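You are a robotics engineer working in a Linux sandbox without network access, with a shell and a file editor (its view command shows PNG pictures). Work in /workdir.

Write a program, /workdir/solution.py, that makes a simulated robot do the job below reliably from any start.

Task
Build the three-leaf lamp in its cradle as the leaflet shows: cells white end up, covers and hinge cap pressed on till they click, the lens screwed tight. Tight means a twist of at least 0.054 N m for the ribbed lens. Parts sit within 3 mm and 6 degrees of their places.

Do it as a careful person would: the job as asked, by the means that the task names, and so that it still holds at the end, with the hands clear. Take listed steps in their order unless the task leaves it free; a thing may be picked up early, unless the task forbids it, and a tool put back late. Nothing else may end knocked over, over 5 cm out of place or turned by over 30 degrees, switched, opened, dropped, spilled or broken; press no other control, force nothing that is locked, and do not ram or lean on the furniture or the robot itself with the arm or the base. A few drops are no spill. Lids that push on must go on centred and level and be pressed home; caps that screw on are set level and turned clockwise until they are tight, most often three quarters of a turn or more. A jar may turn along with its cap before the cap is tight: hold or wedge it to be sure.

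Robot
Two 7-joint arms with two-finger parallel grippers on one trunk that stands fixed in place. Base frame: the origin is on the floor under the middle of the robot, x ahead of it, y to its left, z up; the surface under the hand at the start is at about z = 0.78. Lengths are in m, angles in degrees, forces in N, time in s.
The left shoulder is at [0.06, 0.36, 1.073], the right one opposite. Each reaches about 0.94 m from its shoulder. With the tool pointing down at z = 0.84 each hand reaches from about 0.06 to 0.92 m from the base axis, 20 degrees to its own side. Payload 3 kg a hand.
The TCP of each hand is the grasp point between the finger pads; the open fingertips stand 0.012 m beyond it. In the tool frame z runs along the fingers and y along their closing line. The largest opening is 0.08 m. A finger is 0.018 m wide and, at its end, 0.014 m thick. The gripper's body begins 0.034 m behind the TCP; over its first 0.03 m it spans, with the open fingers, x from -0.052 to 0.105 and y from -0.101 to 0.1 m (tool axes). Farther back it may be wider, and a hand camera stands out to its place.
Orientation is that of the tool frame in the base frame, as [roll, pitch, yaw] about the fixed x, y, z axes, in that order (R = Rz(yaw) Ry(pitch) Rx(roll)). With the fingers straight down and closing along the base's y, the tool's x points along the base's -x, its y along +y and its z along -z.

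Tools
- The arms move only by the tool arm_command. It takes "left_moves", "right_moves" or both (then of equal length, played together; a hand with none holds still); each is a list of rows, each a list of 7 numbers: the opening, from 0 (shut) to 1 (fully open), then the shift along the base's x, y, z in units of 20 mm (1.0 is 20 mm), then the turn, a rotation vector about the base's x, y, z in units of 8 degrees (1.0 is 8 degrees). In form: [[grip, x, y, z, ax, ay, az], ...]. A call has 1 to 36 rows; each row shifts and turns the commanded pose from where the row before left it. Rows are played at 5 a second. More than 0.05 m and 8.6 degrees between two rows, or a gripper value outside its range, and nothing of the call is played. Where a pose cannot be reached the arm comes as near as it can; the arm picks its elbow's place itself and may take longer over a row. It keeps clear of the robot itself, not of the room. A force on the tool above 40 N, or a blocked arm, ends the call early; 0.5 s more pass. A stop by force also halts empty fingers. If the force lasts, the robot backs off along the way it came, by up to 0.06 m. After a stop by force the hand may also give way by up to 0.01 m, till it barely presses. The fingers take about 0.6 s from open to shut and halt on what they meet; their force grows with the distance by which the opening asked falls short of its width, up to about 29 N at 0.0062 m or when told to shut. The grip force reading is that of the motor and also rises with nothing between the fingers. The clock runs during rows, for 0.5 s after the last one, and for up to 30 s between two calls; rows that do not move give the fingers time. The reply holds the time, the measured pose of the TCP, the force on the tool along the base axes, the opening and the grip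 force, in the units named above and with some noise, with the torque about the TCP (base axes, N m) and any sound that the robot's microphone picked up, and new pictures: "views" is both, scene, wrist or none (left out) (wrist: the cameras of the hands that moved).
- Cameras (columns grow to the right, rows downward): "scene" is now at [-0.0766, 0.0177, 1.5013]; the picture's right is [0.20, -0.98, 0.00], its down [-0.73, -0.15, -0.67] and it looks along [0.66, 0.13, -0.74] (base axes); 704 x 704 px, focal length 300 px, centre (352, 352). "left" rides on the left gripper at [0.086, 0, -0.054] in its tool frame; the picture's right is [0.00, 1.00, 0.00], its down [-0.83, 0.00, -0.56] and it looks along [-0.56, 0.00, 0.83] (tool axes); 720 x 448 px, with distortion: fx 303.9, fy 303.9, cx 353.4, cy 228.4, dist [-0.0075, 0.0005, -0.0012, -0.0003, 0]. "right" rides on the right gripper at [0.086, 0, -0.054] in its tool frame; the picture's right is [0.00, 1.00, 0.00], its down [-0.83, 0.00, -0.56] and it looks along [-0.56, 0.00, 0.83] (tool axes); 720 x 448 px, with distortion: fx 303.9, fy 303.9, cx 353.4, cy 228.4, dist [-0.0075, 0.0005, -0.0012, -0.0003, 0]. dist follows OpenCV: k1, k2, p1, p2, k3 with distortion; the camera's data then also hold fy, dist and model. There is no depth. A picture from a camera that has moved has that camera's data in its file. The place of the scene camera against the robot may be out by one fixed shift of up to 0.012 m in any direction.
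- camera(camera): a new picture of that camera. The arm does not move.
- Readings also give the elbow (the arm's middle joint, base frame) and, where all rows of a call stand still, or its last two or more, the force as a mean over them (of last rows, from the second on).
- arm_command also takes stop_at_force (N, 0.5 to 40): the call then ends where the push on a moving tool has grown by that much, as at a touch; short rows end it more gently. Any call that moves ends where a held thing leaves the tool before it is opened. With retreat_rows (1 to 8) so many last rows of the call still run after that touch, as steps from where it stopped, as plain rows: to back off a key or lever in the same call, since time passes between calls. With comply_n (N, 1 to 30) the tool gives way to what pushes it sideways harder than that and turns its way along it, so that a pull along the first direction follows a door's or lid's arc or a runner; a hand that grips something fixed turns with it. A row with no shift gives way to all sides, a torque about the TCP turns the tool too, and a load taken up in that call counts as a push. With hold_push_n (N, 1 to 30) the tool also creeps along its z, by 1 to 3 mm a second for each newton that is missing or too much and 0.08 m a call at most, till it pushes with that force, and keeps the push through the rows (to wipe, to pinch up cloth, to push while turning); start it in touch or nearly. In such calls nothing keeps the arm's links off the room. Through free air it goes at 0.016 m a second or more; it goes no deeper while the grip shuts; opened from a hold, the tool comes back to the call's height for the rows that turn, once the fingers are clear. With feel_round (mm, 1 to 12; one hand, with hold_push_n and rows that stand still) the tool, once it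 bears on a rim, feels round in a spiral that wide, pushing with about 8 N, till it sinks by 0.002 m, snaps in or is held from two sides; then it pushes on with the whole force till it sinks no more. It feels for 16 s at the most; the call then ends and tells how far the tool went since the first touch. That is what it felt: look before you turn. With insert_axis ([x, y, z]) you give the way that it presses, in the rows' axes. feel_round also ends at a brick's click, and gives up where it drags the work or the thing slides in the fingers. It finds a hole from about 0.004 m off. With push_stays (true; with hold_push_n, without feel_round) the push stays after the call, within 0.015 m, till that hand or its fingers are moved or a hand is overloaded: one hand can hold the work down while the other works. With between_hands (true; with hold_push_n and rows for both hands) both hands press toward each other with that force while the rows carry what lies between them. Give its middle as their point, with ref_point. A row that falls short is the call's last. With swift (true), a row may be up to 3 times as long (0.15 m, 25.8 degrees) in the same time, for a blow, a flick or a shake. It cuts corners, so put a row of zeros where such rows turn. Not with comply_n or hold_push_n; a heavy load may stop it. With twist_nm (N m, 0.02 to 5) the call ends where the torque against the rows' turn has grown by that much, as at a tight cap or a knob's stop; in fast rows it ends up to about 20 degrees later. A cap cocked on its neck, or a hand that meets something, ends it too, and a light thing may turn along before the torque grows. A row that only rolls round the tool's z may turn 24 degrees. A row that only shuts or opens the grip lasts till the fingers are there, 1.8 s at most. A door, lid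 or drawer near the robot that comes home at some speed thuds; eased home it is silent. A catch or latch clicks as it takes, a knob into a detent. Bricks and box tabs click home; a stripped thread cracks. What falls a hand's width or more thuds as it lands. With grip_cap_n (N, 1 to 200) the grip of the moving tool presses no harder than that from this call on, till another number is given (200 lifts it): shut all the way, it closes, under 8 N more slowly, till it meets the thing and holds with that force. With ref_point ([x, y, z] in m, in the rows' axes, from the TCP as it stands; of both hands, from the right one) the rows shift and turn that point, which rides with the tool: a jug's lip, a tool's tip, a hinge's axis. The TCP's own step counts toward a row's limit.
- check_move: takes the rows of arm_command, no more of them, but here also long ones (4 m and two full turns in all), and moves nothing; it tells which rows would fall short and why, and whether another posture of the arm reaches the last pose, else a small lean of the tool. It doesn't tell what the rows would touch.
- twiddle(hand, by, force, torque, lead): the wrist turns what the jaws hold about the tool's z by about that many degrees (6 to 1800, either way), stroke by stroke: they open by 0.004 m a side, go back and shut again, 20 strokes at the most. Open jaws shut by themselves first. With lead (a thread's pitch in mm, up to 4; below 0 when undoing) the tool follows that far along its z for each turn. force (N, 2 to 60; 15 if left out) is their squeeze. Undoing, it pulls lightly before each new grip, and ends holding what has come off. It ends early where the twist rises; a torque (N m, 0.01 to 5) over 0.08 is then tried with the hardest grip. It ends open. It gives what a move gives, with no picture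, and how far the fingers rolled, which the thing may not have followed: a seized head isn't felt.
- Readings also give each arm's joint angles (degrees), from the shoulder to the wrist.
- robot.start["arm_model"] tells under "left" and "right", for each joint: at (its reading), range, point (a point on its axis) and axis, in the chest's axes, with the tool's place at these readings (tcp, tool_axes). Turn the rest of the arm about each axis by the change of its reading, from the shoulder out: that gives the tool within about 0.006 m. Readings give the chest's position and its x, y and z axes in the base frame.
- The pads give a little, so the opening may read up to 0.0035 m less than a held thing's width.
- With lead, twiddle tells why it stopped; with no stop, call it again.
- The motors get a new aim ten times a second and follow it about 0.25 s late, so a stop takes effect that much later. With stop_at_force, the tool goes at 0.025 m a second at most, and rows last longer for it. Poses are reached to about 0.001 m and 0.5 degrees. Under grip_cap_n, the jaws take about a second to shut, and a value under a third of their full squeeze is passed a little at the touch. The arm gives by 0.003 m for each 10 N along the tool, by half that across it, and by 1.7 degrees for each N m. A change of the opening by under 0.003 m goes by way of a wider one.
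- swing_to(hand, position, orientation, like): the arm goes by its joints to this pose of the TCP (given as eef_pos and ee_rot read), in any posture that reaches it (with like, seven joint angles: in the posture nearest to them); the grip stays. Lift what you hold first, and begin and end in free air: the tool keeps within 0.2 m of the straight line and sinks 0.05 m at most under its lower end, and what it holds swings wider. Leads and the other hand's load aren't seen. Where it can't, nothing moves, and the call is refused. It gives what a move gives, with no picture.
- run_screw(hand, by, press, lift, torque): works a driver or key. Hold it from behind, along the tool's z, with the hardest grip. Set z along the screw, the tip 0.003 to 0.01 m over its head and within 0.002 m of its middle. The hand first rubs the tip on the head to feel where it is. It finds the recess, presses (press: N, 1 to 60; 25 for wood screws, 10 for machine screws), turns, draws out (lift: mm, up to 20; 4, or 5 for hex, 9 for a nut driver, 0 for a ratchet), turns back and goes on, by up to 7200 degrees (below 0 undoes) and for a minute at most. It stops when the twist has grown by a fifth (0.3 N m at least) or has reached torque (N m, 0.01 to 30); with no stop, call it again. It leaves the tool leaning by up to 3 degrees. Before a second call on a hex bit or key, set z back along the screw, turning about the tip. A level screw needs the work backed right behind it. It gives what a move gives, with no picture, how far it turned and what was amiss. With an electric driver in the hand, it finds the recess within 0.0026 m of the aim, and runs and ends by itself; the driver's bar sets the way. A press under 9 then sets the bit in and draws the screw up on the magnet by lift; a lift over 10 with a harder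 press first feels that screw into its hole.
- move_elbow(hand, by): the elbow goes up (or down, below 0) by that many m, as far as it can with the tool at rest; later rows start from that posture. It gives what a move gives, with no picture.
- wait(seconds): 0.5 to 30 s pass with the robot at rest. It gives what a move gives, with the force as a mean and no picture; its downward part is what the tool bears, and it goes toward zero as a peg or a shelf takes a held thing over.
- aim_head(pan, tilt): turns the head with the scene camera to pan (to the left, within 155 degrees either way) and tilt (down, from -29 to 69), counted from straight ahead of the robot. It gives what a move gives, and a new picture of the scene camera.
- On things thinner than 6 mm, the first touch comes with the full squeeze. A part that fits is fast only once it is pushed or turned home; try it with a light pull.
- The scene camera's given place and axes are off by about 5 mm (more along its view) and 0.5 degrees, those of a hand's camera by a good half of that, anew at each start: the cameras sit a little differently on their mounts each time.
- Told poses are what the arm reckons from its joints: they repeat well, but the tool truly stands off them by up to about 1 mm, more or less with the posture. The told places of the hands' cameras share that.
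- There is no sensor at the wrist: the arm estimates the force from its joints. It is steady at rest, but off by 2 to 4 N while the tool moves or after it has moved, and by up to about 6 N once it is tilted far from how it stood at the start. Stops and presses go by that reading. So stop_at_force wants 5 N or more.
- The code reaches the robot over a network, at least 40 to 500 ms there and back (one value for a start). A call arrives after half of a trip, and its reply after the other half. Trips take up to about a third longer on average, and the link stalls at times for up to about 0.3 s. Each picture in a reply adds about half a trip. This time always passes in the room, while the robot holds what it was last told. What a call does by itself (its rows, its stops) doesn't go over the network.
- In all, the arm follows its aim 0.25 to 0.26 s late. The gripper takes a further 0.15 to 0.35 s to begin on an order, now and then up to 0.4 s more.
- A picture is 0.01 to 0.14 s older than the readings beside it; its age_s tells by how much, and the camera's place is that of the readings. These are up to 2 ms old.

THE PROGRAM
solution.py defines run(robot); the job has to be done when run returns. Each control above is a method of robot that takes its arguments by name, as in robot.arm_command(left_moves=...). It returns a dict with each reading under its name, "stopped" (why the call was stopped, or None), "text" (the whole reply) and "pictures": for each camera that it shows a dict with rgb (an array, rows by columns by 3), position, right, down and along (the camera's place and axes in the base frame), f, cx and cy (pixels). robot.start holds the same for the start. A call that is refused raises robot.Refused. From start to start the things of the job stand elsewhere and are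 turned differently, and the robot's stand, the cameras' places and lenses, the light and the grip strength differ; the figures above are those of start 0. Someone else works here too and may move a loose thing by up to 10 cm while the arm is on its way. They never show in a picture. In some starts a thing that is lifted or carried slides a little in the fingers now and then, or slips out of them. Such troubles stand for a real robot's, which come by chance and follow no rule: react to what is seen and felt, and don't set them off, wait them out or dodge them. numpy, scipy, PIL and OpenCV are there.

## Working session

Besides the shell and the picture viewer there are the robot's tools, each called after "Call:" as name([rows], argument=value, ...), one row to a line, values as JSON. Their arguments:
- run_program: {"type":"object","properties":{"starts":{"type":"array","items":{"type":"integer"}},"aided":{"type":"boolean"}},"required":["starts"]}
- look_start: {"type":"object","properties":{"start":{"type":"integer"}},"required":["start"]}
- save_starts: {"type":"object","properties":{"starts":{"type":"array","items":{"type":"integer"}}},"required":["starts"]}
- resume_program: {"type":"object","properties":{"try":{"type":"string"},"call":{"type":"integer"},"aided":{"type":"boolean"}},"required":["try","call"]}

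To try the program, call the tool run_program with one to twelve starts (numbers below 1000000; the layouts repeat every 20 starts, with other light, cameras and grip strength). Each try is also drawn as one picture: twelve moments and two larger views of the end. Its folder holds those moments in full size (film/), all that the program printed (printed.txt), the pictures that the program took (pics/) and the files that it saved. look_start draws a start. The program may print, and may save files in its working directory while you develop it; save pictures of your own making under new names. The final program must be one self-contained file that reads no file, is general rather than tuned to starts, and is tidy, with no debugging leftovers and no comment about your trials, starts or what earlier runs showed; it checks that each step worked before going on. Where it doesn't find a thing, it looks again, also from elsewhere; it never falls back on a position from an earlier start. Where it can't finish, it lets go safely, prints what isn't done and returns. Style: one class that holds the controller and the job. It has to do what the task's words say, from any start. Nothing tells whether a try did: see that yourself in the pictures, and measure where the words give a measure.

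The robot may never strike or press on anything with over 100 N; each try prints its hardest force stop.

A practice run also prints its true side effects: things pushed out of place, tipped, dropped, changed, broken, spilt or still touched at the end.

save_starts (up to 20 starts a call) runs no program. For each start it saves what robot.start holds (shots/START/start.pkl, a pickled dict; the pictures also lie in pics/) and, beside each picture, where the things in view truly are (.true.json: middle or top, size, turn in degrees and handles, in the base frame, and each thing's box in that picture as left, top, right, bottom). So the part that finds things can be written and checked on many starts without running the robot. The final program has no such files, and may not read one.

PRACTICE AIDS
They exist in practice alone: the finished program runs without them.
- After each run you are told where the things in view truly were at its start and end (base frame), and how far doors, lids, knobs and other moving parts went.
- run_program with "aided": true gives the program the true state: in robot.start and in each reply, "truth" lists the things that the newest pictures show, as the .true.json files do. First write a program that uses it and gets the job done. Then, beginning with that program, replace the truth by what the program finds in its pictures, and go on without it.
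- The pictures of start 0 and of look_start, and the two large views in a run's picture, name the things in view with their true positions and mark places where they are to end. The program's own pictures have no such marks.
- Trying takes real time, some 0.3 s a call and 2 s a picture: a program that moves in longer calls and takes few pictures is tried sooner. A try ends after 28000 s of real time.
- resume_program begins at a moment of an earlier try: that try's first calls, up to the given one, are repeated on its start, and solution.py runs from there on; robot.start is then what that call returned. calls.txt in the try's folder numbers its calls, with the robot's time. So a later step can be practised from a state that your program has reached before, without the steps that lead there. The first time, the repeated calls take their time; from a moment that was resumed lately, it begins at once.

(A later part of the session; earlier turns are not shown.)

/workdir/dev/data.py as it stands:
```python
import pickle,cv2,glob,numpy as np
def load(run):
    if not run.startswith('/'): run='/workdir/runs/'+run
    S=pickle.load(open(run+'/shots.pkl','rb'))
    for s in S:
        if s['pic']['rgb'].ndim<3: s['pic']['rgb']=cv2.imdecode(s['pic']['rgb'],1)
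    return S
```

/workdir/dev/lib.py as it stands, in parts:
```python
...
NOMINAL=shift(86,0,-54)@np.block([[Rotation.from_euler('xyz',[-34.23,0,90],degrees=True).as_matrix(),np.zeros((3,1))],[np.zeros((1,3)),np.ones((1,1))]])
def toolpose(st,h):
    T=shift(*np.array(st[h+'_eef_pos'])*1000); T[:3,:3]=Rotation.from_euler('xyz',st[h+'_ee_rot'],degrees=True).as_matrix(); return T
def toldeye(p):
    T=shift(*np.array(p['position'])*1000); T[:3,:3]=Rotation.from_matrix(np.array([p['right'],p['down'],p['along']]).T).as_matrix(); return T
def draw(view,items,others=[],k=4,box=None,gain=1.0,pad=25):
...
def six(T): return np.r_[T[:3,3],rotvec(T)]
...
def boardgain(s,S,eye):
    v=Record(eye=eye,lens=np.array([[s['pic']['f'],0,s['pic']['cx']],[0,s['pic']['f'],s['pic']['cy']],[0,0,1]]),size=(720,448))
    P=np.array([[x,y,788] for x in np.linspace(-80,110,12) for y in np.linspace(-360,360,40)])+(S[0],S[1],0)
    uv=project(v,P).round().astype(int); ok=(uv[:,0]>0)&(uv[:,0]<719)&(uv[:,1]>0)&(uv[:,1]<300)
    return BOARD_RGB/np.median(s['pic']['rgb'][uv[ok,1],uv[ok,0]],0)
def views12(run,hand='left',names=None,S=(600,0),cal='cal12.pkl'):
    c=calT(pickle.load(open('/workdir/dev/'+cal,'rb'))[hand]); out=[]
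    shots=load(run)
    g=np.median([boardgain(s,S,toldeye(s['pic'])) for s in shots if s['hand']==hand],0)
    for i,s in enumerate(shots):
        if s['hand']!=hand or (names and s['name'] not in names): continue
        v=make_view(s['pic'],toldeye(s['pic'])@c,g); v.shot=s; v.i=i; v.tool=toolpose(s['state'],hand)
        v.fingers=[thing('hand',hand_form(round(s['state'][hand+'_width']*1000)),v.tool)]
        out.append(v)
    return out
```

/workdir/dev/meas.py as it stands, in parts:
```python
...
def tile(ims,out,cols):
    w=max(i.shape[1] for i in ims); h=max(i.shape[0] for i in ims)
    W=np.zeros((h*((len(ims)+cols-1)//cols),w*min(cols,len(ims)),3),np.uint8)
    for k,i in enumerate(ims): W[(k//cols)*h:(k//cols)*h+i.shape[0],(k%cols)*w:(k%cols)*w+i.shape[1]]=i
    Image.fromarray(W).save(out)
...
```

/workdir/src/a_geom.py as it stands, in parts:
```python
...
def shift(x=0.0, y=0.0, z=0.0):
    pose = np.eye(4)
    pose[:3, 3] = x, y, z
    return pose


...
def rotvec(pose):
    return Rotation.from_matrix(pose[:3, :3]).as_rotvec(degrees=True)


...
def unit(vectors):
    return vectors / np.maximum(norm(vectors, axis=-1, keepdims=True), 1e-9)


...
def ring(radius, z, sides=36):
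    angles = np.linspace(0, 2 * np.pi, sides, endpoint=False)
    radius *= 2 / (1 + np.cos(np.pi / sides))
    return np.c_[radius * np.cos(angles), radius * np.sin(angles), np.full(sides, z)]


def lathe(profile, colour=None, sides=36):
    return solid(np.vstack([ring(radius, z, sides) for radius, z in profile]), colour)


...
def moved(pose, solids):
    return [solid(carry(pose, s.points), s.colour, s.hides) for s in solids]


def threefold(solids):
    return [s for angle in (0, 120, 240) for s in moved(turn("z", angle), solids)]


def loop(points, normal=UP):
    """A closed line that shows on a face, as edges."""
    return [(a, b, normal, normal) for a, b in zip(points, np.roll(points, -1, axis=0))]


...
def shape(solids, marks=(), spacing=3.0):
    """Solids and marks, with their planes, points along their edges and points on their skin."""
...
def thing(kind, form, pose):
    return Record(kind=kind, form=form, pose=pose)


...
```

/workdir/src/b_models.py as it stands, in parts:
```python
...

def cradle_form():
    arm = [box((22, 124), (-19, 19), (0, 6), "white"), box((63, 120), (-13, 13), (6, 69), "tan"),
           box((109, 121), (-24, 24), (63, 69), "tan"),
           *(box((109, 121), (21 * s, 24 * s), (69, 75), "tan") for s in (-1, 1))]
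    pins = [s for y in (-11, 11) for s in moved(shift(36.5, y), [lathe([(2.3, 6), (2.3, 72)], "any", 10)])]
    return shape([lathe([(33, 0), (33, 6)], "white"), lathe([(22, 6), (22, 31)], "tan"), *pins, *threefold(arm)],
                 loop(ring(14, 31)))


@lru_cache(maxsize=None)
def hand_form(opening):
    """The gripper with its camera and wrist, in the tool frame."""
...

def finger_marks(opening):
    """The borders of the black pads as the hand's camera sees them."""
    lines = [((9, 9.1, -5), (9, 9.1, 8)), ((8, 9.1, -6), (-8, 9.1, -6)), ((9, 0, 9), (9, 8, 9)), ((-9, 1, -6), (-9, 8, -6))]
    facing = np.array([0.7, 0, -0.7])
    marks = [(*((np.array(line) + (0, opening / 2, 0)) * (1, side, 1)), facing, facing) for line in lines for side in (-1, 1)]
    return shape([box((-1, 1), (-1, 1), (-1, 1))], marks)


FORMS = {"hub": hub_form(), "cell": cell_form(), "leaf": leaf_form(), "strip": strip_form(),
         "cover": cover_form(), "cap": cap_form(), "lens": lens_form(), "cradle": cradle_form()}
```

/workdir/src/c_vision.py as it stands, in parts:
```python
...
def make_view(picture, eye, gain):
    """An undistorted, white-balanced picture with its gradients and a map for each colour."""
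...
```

View /workdir/v/a.png

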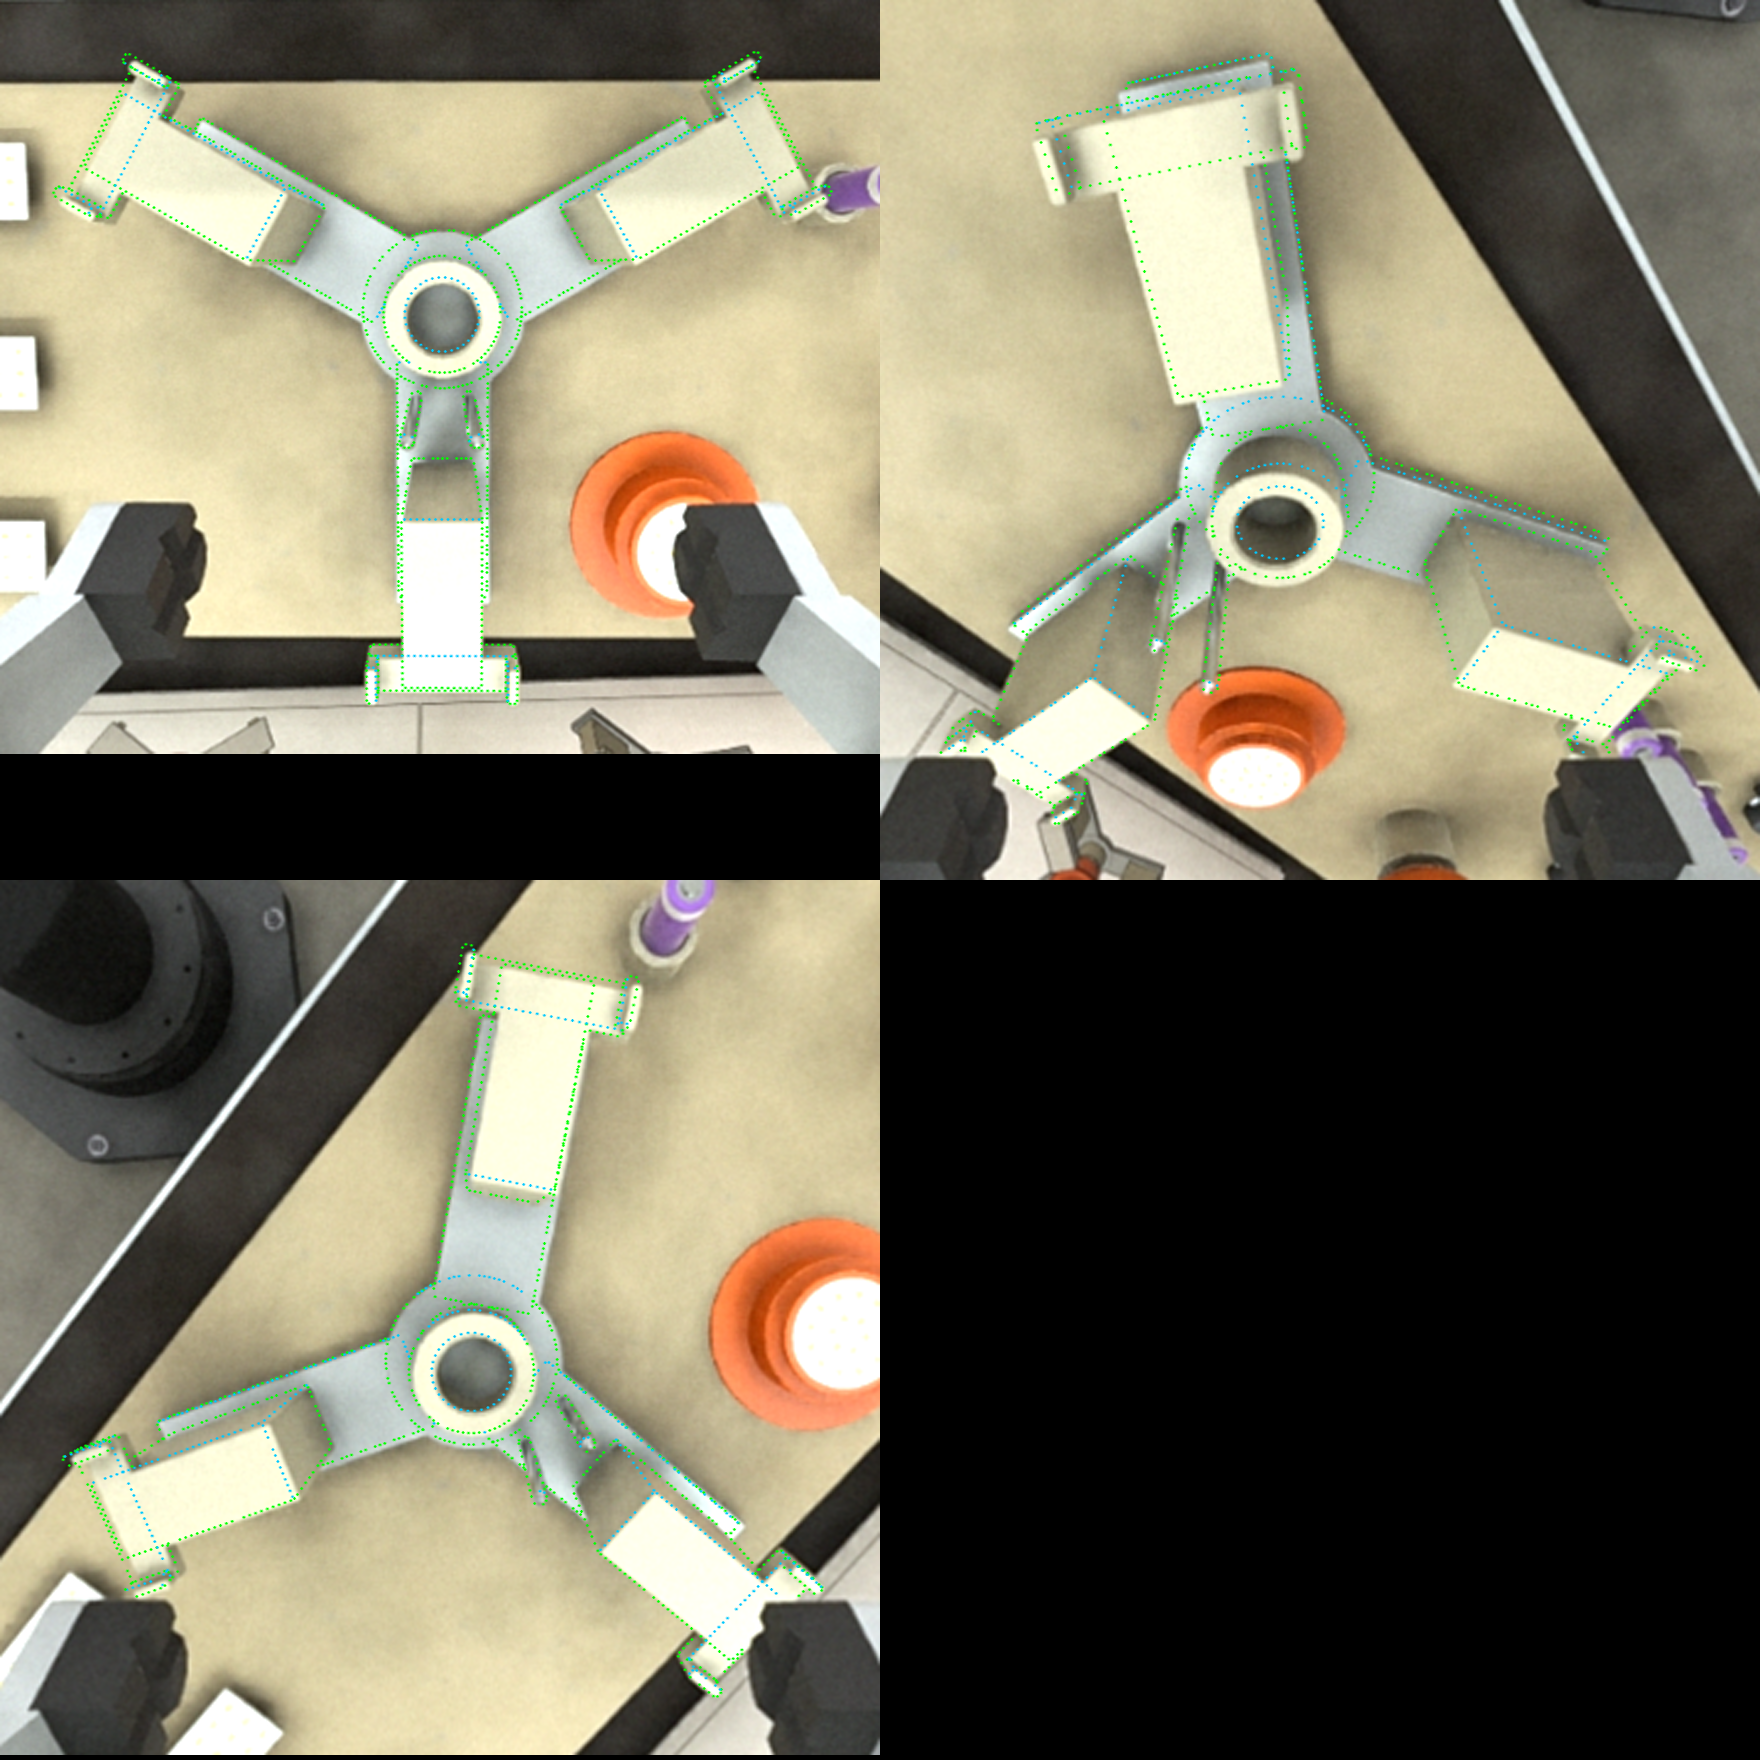

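View /workdir/v/a.png

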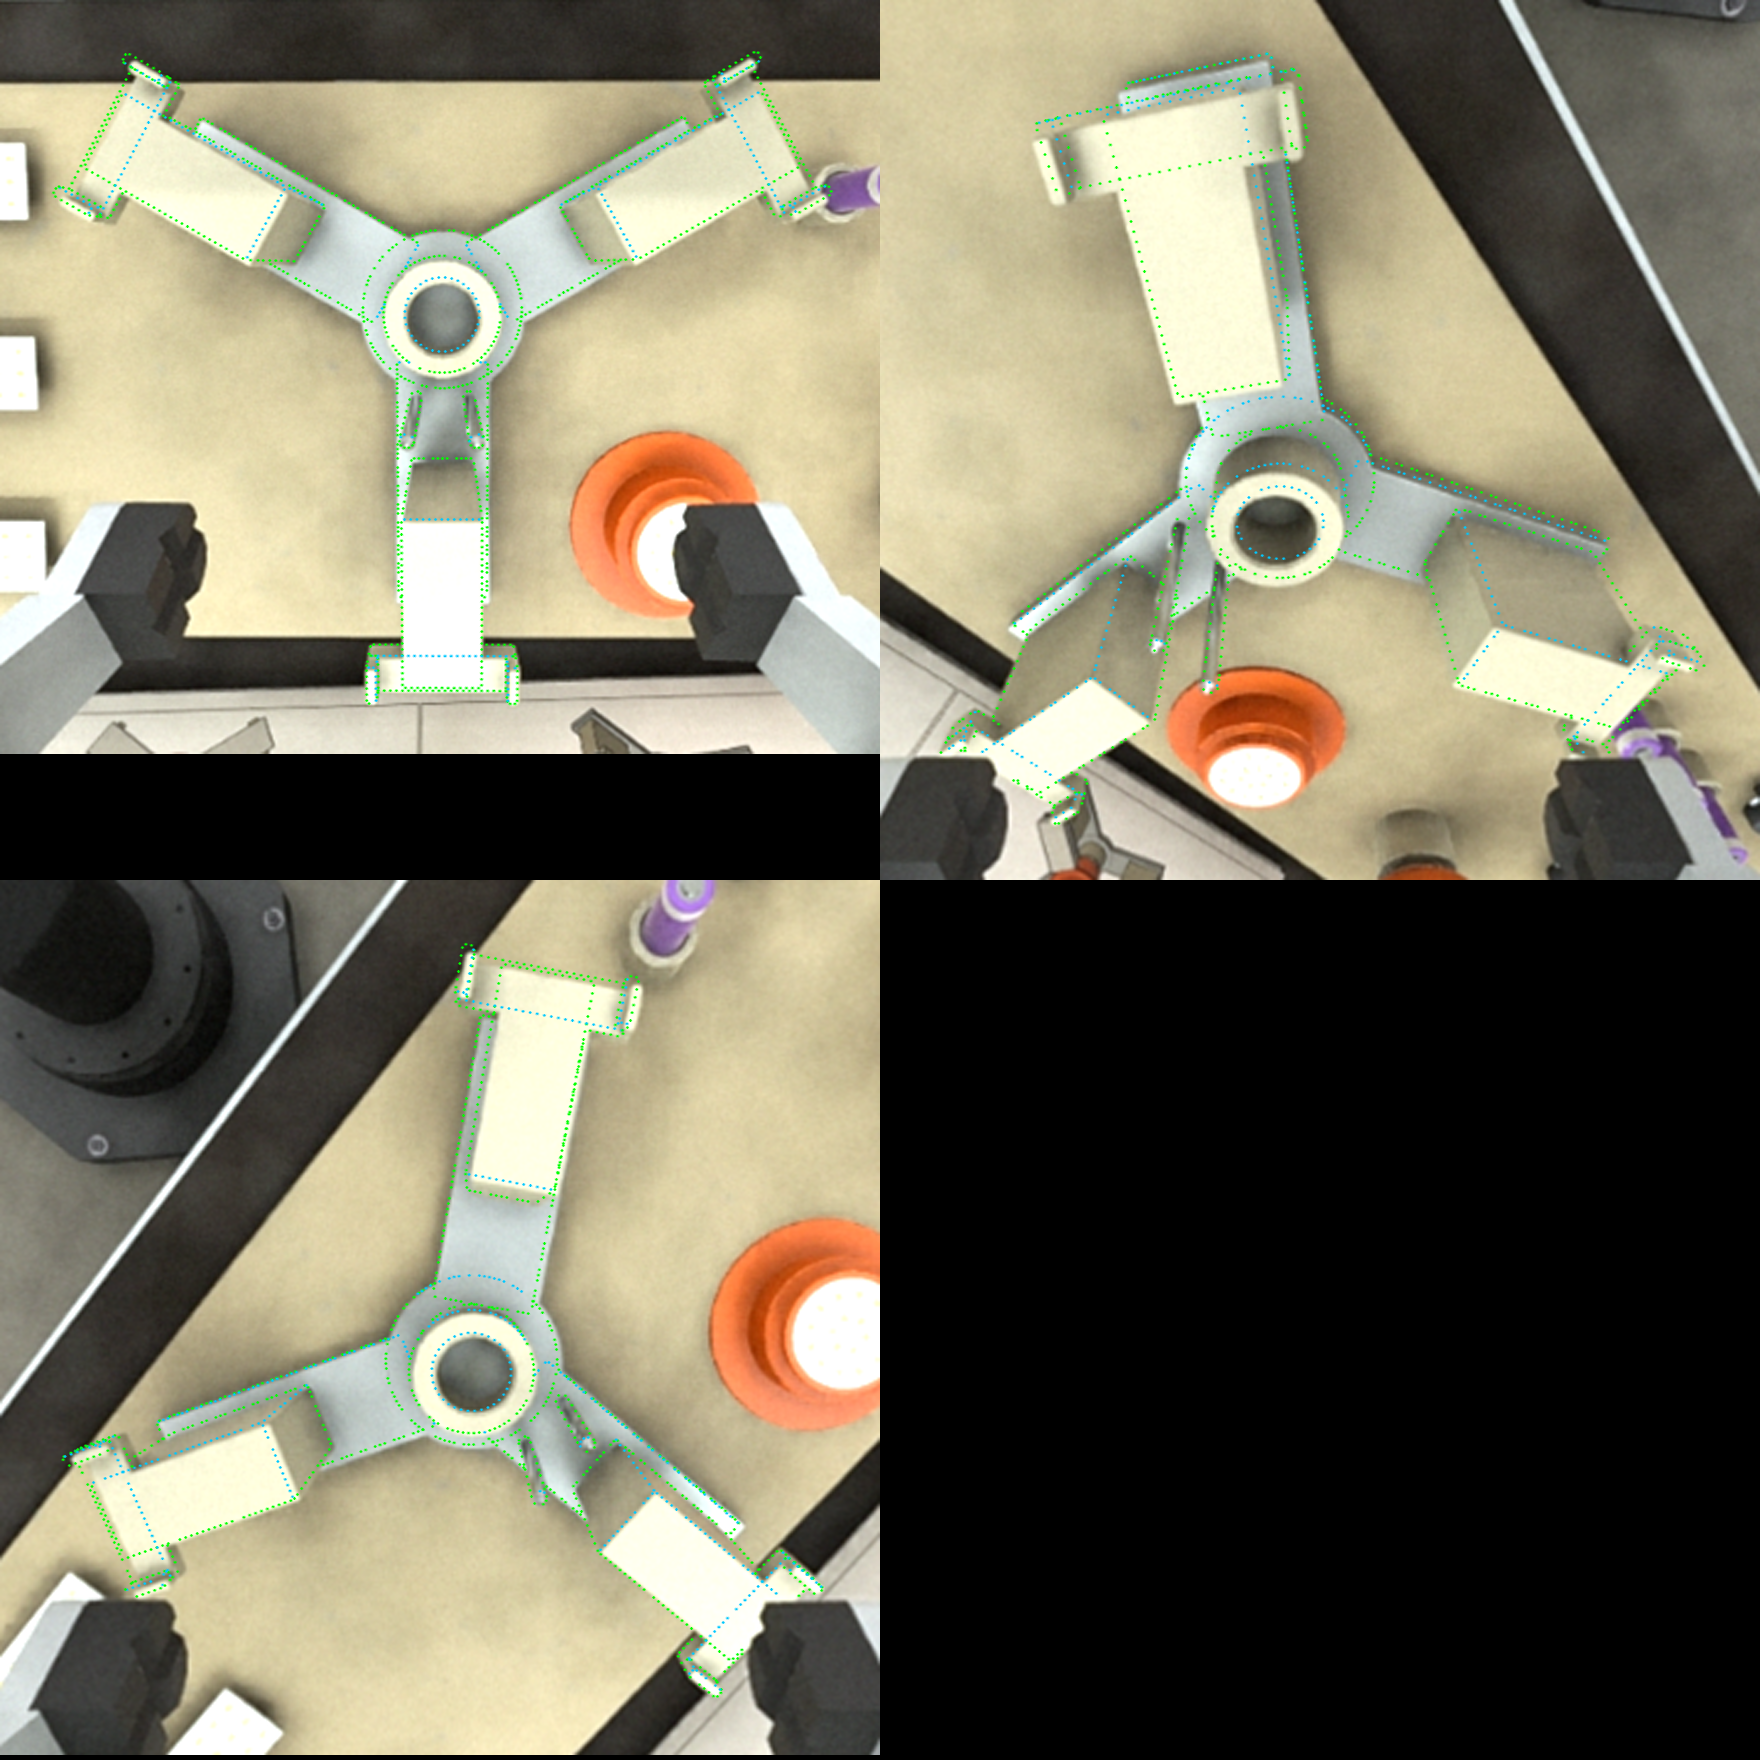

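```bash
cd /workdir/dev; sed -i "s/g=np.median(\[boardgain/g=np.nanmedian([boardgain/; 1a import warnings; warnings.simplefilter('ignore')" lib.py; sed -i "s/+views12('002_start0',names=\['cradle'\],S=(500,150),cal='cal0.pkl')//; s/k=880/k=640/" t3.py; time python3 t3.py; grep -h -o '"name": "[^"]*cradle[^}]*' ../shots/*/pics/*.true.json | head -2;  grep -h -o '"name": "[^"]*\(board\|leaflet\|holder\|nest\)[^}]*' ../shots/*/pics/*.true.json | head -4
```

```text
[]
[501.09 150.82 787.18  -0.17   0.24  -0.06]
med|r| 0.18 support 0.66 ar=124.63(0.06) aw=19.90(0.02) t=0.48(0.08) p0=62.64(0.04) p1=120.57(0.06) pw=12.89(0.02) ph=62.14(0.09) c0=108.83(0.05) c1=120.59(0.05) fo=24.42(0.03) fi=21.37(0.04) cz=54.77(0.11) fh=68.17(0.10) py=11.06(0.04) px=36.33(0.05) pr=2.41(0.03) pz=64.33(0.17) dr=34.09(0.04) sr=21.88(0.03) sh=26.79(0.10) si=13.50(0.04)
[ 0.81  0.05  5.54 -0.   -0.04 -0.05] [ 0.61  0.02  5.45  0.24 -0.19  0.08]
[[ 0.73 -0.    0.02  0.   -0.05 -0.01]
 [-0.31  0.17  0.18  0.02 -0.01  0.06]
 [-0.16 -0.53 -0.01 -0.    0.02 -0.01]
 [ 0.26  0.81  0.5   0.07  0.   -0.  ]
 [-0.99 -0.35  0.33 -0.08  0.02  0.03]
 [-0.61 -0.1  -0.35 -0.05  0.04 -0.03]
 [ 1.16 -0.   -0.18  0.04 -0.03 -0.05]]
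"name": "lamp cradle", "centre": [0.572, -0.05, 0.825], "size": [0.235, 0.205, 0.075], "yaw": -90.0, "tilt": 0, "foot_top_z": [0.788, 0.863], "box": [150, 106, 398, 292]
"name": "lamp cradle", "centre": [0.572, -0.05, 0.825], "size": [0.235, 0.205, 0.075], "yaw": -90.0, "tilt": 0, "foot_top_z": [0.788, 0.863], "box": [620, 91, 724, 282]
"name": "lamp leaflet", "centre": [0.757, 0.062, 0.913], "size": [0.42, 0.193, 0.265], "yaw": -90.0, "tilt": 0, "foot_top_z": [0.78, 1.046], "box": [-18, 99, 547, 438]
"name": "lamp leaflet", "centre": [0.757, 0.062, 0.913], "size": [0.42, 0.193, 0.265], "yaw": -90.0, "tilt": 0, "foot_top_z": [0.78, 1.046], "box": [450, 154, 724, 397]
"name": "lamp leaflet", "centre": [0.757, 0.062, 0.913], "size": [0.42, 0.193, 0.265], "yaw": -90.0, "tilt": 0, "foot_top_z": [0.78, 1.046], "box": [290, 141, 463, 275]
"name": "lamp leaflet", "centre": [0.807, 0.023, 0.913], "size": [0.42, 0.193, 0.265], "yaw": -90.0, "tilt": 0, "foot_top_z": [0.78, 1.046], "box": [-18, 171, 510, 461]
real	0m16.759s
user	0m21.402s
sys	0m0.468s
```

```bash
cd /workdir/dev; python3 - <<'E'
s=open('t3.py').read()
s=s.replace('(0, p.t), "white")','(p.t-0.3, p.t), "white")').replace('(p.dr, 0), (p.dr, p.t)','(p.dr, p.t-0.3), (p.dr, p.t)')
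s=s.replace("p0=dict(ar=124,aw=19,t=6,p0=63,p1=120,pw=13,ph=69,c0=109,c1=121,fo=24,fi=21,cz=63,fh=75,py=11,px=36.5,pr=2.3,pz=72,dr=33,sr=22,sh=31,si=14)","p0=dict(ar=124,aw=20,t=8,p0=62,p1=120,pw=13,ph=69,c0=108,c1=120,fo=24.4,fi=21.4,cz=62,fh=75,py=11,px=36,pr=2.5,pz=71.5,dr=34,sr=22,sh=34,si=13.5)")
s=s.replace("[g,g2],8)","[g,g2],6,hold=dict(ar=.02,p1=.02,t=.02),camspread=(1,1,1,.15,.15,.15))")
open('t3.py','w').write(s)
E
python3 t3.py | tail -12
```

```text
[]
[501.09 150.82 787.18  -0.17   0.24  -0.06]
med|r| 0.19 support 0.63 ar=124.00(0.02) aw=19.84(0.02) t=8.00(0.02) p0=62.34(0.03) p1=120.00(0.02) pw=12.83(0.02) ph=69.27(0.06) c0=108.35(0.04) c1=120.01(0.04) fo=24.31(0.03) fi=21.28(0.03) cz=61.87(0.10) fh=75.22(0.08) py=11.02(0.04) px=36.16(0.05) pr=2.34(0.03) pz=71.02(0.14) dr=33.96(0.03) sr=21.78(0.03) sh=34.06(0.08) si=13.43(0.04)
[ 0.44  0.15 -0.68  0.   -0.03 -0.05] [ 0.5   0.12 -0.84  0.24 -0.19  0.09]
[[ 0.47 -0.1  -0.16  0.01 -0.05 -0.  ]
 [-0.03  0.1   0.17  0.04 -0.03  0.07]
 [-0.21 -0.15 -0.17  0.02  0.04 -0.02]
 [ 0.21  0.23  0.38  0.05  0.01  0.  ]
 [-0.41  0.11  0.18 -0.1   0.02  0.03]
 [-0.4  -0.06 -0.25 -0.07  0.07 -0.04]
 [ 0.47 -0.08 -0.32  0.04 -0.05 -0.04]]
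```

```bash
cd /workdir; python3 - <<'E'
s=open('src/b_models.py').read()
a=s.index('def cradle_form'); b=s.index('@lru_cache')
s=s[:a]+'''def cradle_form():
    arm = [box((22, 124), (-19.9, 19.9), (7.7, 8), "white"), box((62.3, 120), (-12.9, 12.9), (8, 69.2), "tan"),
           box((108.3, 120), (-24.3, 24.3), (62, 69.2), "tan"),
           *(box((108.3, 120), (21.3 * s, 24.3 * s), (69.2, 75.2), "tan") for s in (-1, 1))]
    pins = [s for y in (-11, 11) for s in moved(shift(36.2, y), [lathe([(2.4, 8), (2.4, 71)], "any", 10)])]
    return shape([lathe([(34, 7.7), (34, 8)], "white"), lathe([(21.9, 8), (21.9, 34)], "tan"), *pins, *threefold(arm)],
                 loop(ring(13.4, 34)))


'''+s[b:]
a=s.index('def finger_marks'); b=s.index('FORMS =')
s=s[:a]+'''def pad_form(opening):
    """The borders of the black finger pads as the hand's camera sees them."""
    lines = [((9, 9.1, -5), (9, 9.1, 8), (1, 1, 0)), ((8, 9.1, -6), (-8, 9.1, -6), (0, 1, -1.5)),
             ((9, 0, 9), (9, 8, 9), (1, 0, 0.9)), ((-9, 1, -6), (-9, 8, -6), (-0.4, 0, -1))]
    marks = [((np.add(a, (0, opening / 2, 0))) * side, np.add(b, (0, opening / 2, 0)) * side, *[unit(out * side)] * 2)
             for a, b, out in lines for side in np.array([(1, 1, 1), (1, -1, 1)])]
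    return shape([box((-1, 1), (-1, 1), (-1, 1))], marks, "dark")


'''+s[b:]
open('src/b_models.py','w').write(s)
E
cat > dev/t4.py <<'E'
from lib import *
ims=[];out={}
for r in (20,23,28,39,37,24):
  S=load(f'012_start{r}'); S0=S[0]['S']*1000
  for h in('left','right'):
    sh=[s for s in S if s['hand']==h]
    g=np.nanmedian([boardgain(s,S0,toldeye(s['pic'])) for s in sh],0)
    V=[make_view(s['pic'],NOMINAL,g) for s in sh[:6]]
    f=fit([thing('f',pad_form(80),np.eye(4))],V,[],[3,3,3,.02,.02,.3])
    mount=inv(f.motion)@NOMINAL
    print(r,h,'fingers',six(f.motion)[[0,1,2,5]],'%.2f'%f.support)
    ims.append(draw(V[3],f.items,k=2,gain=1.3))
    E=[]
    for s,v in list(zip(sh,V))[2:6]:
        T=toolpose(s['state'],h); v.eye=T@mount; v.fingers=[thing('hand',hand_form(80),T)]
        c=thing('c',FORMS['cradle'],shift(S0[0],S0[1],788))
        ff=fit([c],[v],[],[2,2,2,.5,.5,.5]); true=inv(ff.motion)@v.eye
        Tt=true@inv(mount)
        print('    tcp true-told',Tt[:3,3]-T[:3,3],'rot(tool)',rotvec(inv(T)@Tt),' toldcam-nominal',toldeye(s['pic'])[:3,3]-(T@NOMINAL)[:3,3],'%.2f'%ff.support)
tile(ims,'/workdir/v/a.png',2)
E
cd dev; python3 t4.py
```

```text
20 left fingers [-1.29  0.53 -0.6   0.15] 0.67
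    tcp true-told [-1.58 -0.    0.32] rot(tool) [-0.01 -0.05  0.17]  toldcam-nominal [-0.6  0.   0.3] 0.68
    tcp true-told [-1.35  0.18  0.33] rot(tool) [-0.07 -0.05  0.04]  toldcam-nominal [-0.49 -0.19  0.7 ] 0.69
    tcp true-told [-0.55 -0.18  0.23] rot(tool) [ 0.05 -0.04  0.13]  toldcam-nominal [-0.1  -0.12  0.45] 0.68
    tcp true-told [-1.56 -0.07  0.37] rot(tool) [0.01 0.02 0.17]  toldcam-nominal [-0.41 -0.11  0.5 ] 0.68
20 right fingers [-2.94 -1.68  5.99  0.19] 0.75
    tcp true-told [-1.35 -0.    0.7 ] rot(tool) [-0.17 -0.06  0.02]  toldcam-nominal [-0.4   0.91  0.  ] 0.69
    tcp true-told [-1.7  -0.14 -0.13] rot(tool) [-0.03 -0.22  0.07]  toldcam-nominal [-0.7   1.07 -0.45] 0.69
    tcp true-told [-0.91  0.05  0.67] rot(tool) [-0.2  -0.14  0.1 ]  toldcam-nominal [-0.37  0.95 -0.1 ] 0.68
    tcp true-told [-1.36 -0.1   0.69] rot(tool) [-0.23 -0.1  -0.04]  toldcam-nominal [-0.49  0.81 -0.05] 0.68
23 left fingers [ 5.03  0.75 -4.58  0.17] 0.66
    tcp true-told [-1.68  0.01  0.62] rot(tool) [0.03 0.19 0.27]  toldcam-nominal [ 0.1 -0.2  0.5] 0.65
    tcp true-told [-1.66  0.08  0.83] rot(tool) [-0.09  0.12  0.11]  toldcam-nominal [-0.3  -0.06  0.85] 0.67
    tcp true-told [-0.84 -0.42  0.64] rot(tool) [0.02 0.25 0.23]  toldcam-nominal [ 0.4  -0.03  0.5 ] 0.68
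    tcp true-told [-1.79 -0.11  0.93] rot(tool) [0.05 0.15 0.3 ]  toldcam-nominal [ 0.09 -0.19  0.65] 0.65
23 right fingers [ 3.01 -0.4  -1.99  0.08] 0.64
    tcp true-told [-1.21  0.06  0.7 ] rot(tool) [-0.02 -0.2   0.07]  toldcam-nominal [-0.9  -0.69  0.1 ] 0.73
    tcp true-told [-1.26 -0.36  0.15] rot(tool) [ 0.17 -0.25  0.2 ]  toldcam-nominal [-0.9  -0.84 -0.25] 0.70
    tcp true-told [-1.08  0.06 -0.28] rot(tool) [ 0.02 -0.25  0.09]  toldcam-nominal [-0.85 -0.65 -0.7 ] 0.74
    tcp true-told [-1.15 -0.16  0.25] rot(tool) [ 0.05 -0.18 -0.01]  toldcam-nominal [-0.91 -0.9  -0.4 ] 0.71
28 left fingers [-1.01  1.84 -0.63 -0.14] 0.68
    tcp true-told [-1.18  0.07  0.56] rot(tool) [ 0.15  0.05 -0.04]  toldcam-nominal [-0.3   0.59  0.5 ] 0.64
    tcp true-told [-1.35  0.43  0.3 ] rot(tool) [ 0.1   0.02 -0.1 ]  toldcam-nominal [-0.61  0.56  0.3 ] 0.67
    tcp true-told [-0.94  0.18  0.44] rot(tool) [ 0.18  0.07 -0.07]  toldcam-nominal [-0.42  0.7   0.45] 0.69
    tcp true-told [-1.2  -0.14  0.44] rot(tool) [ 0.14  0.01 -0.  ]  toldcam-nominal [-0.61  0.56  0.25] 0.65
28 right fingers [ 0.2  -1.2   1.49 -0.43] 0.68
    tcp true-told [-1.35 -0.84  0.92] rot(tool) [-0.02  0.17 -0.68]  toldcam-nominal [ 1.   0.3 -0.2] 0.69
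    tcp true-told [-0.88 -0.87  0.5 ] rot(tool) [-0.02  0.25 -0.57]  toldcam-nominal [ 1.52  0.47 -0.3 ] 0.66
    tcp true-told [-0.61 -0.71  0.66] rot(tool) [-0.16  0.22 -0.6 ]  toldcam-nominal [ 1.11  0.08 -0.35] 0.70
    tcp true-told [-1.46 -0.62  0.77] rot(tool) [ 0.05  0.19 -0.64]  toldcam-nominal [ 0.7   0.63 -0.5 ] 0.68
39 left fingers [-3.66  1.76  1.71  0.01] 0.42
    tcp true-told [-0.26  0.21  0.36] rot(tool) [0.08 0.01 0.04]  toldcam-nominal [-0.   -0.11  0.7 ] 0.63
    tcp true-told [-0.54 -0.52 -0.  ] rot(tool) [-0.07 -0.04 -0.09]  toldcam-nominal [ 0.14 -0.23  0.3 ] 0.67
    tcp true-told [-1.18 -0.87  0.24] rot(tool) [ 0.06  0.05 -0.01]  toldcam-nominal [ 0.17 -0.07  0.6 ] 0.68
    tcp true-told [0.15 0.5  0.33] rot(tool) [0.06 0.08 0.13]  toldcam-nominal [0.59 0.36 0.5 ] 0.65
39 right fingers [-0.66  1.72  2.31 -0.14] 0.53
    tcp true-told [-2.3   1.09  0.49] rot(tool) [ 0.24  0.53 -0.45]  toldcam-nominal [-0.81 -0.95 -0.15] 0.70
    tcp true-told [-2.06  1.1   0.17] rot(tool) [ 0.12  0.47 -0.35]  toldcam-nominal [-1.   -0.62 -0.1 ] 0.69
    tcp true-told [-0.89  1.25  0.12] rot(tool) [-0.06  0.3  -0.43]  toldcam-nominal [ 0.2  -1.54 -0.7 ] 0.71
    tcp true-told [-2.35  1.57  0.13] rot(tool) [ 0.19  0.5  -0.49]  toldcam-nominal [-0.71 -0.66 -0.35] 0.72
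37 left fingers [-0.74 -1.24  7.79  0.02] 0.64
    tcp true-told [0. 0. 0.] rot(tool) [-0.  0.  0.]  toldcam-nominal [0.01 0.2  0.35] 0.00
    tcp true-told [ 0. -0.  0.] rot(tool) [-0.  0.  0.]  toldcam-nominal [0.19 0.5  0.45] 0.00
    tcp true-told [0. 0. 0.] rot(tool) [0. 0. 0.]  toldcam-nominal [0.14 0.44 0.2 ] 0.00
    tcp true-told [ 0.  0. -0.] rot(tool) [0. 0. 0.]  toldcam-nominal [-0.11  0.1   0.15] 0.00
37 right fingers [-2.85 -1.    8.2  -0.32] 0.58
    tcp true-told [0. 0. 0.] rot(tool) [ 0. -0.  0.]  toldcam-nominal [ 0.1  -1.25 -0.2 ] 0.00
    tcp true-told [ 0.  0. -0.] rot(tool) [-0. -0.  0.]  toldcam-nominal [-0.18 -1.33 -0.55] 0.00
    tcp true-told [ 0. -0.  0.] rot(tool) [-0. -0. -0.]  toldcam-nominal [ 0.45 -1.15 -0.2 ] 0.00
    tcp true-told [0. 0. 0.] rot(tool) [-0. -0.  0.]  toldcam-nominal [-0.11 -1.   -0.2 ] 0.00
24 left fingers [-4.07 -1.19  2.53 -0.01] 0.71
    tcp true-told [-0.7   0.16  0.29] rot(tool) [-0.11  0.09  0.2 ]  toldcam-nominal [ 0.1  -0.01  0.6 ] 0.62
    tcp true-told [-1.09  0.45 -0.25] rot(tool) [-0.21 -0.05  0.09]  toldcam-nominal [-0.15 -0.3   0.15] 0.60
    tcp true-told [-0.9  -0.35 -0.06] rot(tool) [-0.18  0.16  0.15]  toldcam-nominal [-0.1  -0.14  0.3 ] 0.61
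    tcp true-told [-1.07  0.02  0.21] rot(tool) [-0.24  0.13  0.23]  toldcam-nominal [-0.11 -0.21  0.7 ] 0.63
24 right fingers [-1.52 -0.7   3.44  0.13] 0.71
    tcp true-told [-1.33 -0.23  1.02] rot(tool) [ 0.41 -0.05  0.05]  toldcam-nominal [-1.1 -0.1  0.7] 0.63
    tcp true-told [-1.44 -0.29  0.07] rot(tool) [ 0.45 -0.22  0.12]  toldcam-nominal [-1.3  -0.13 -0.15] 0.62
    tcp true-told [-0.84 -0.19 -0.11] rot(tool) [ 0.4  -0.07  0.1 ]  toldcam-nominal [-0.96 -0.15 -0.3 ] 0.64
    tcp true-told [-1.27 -0.15  0.13] rot(tool) [ 0.42 -0.01 -0.05]  toldcam-nominal [-1.09 -0.09 -0.5 ] 0.63
```

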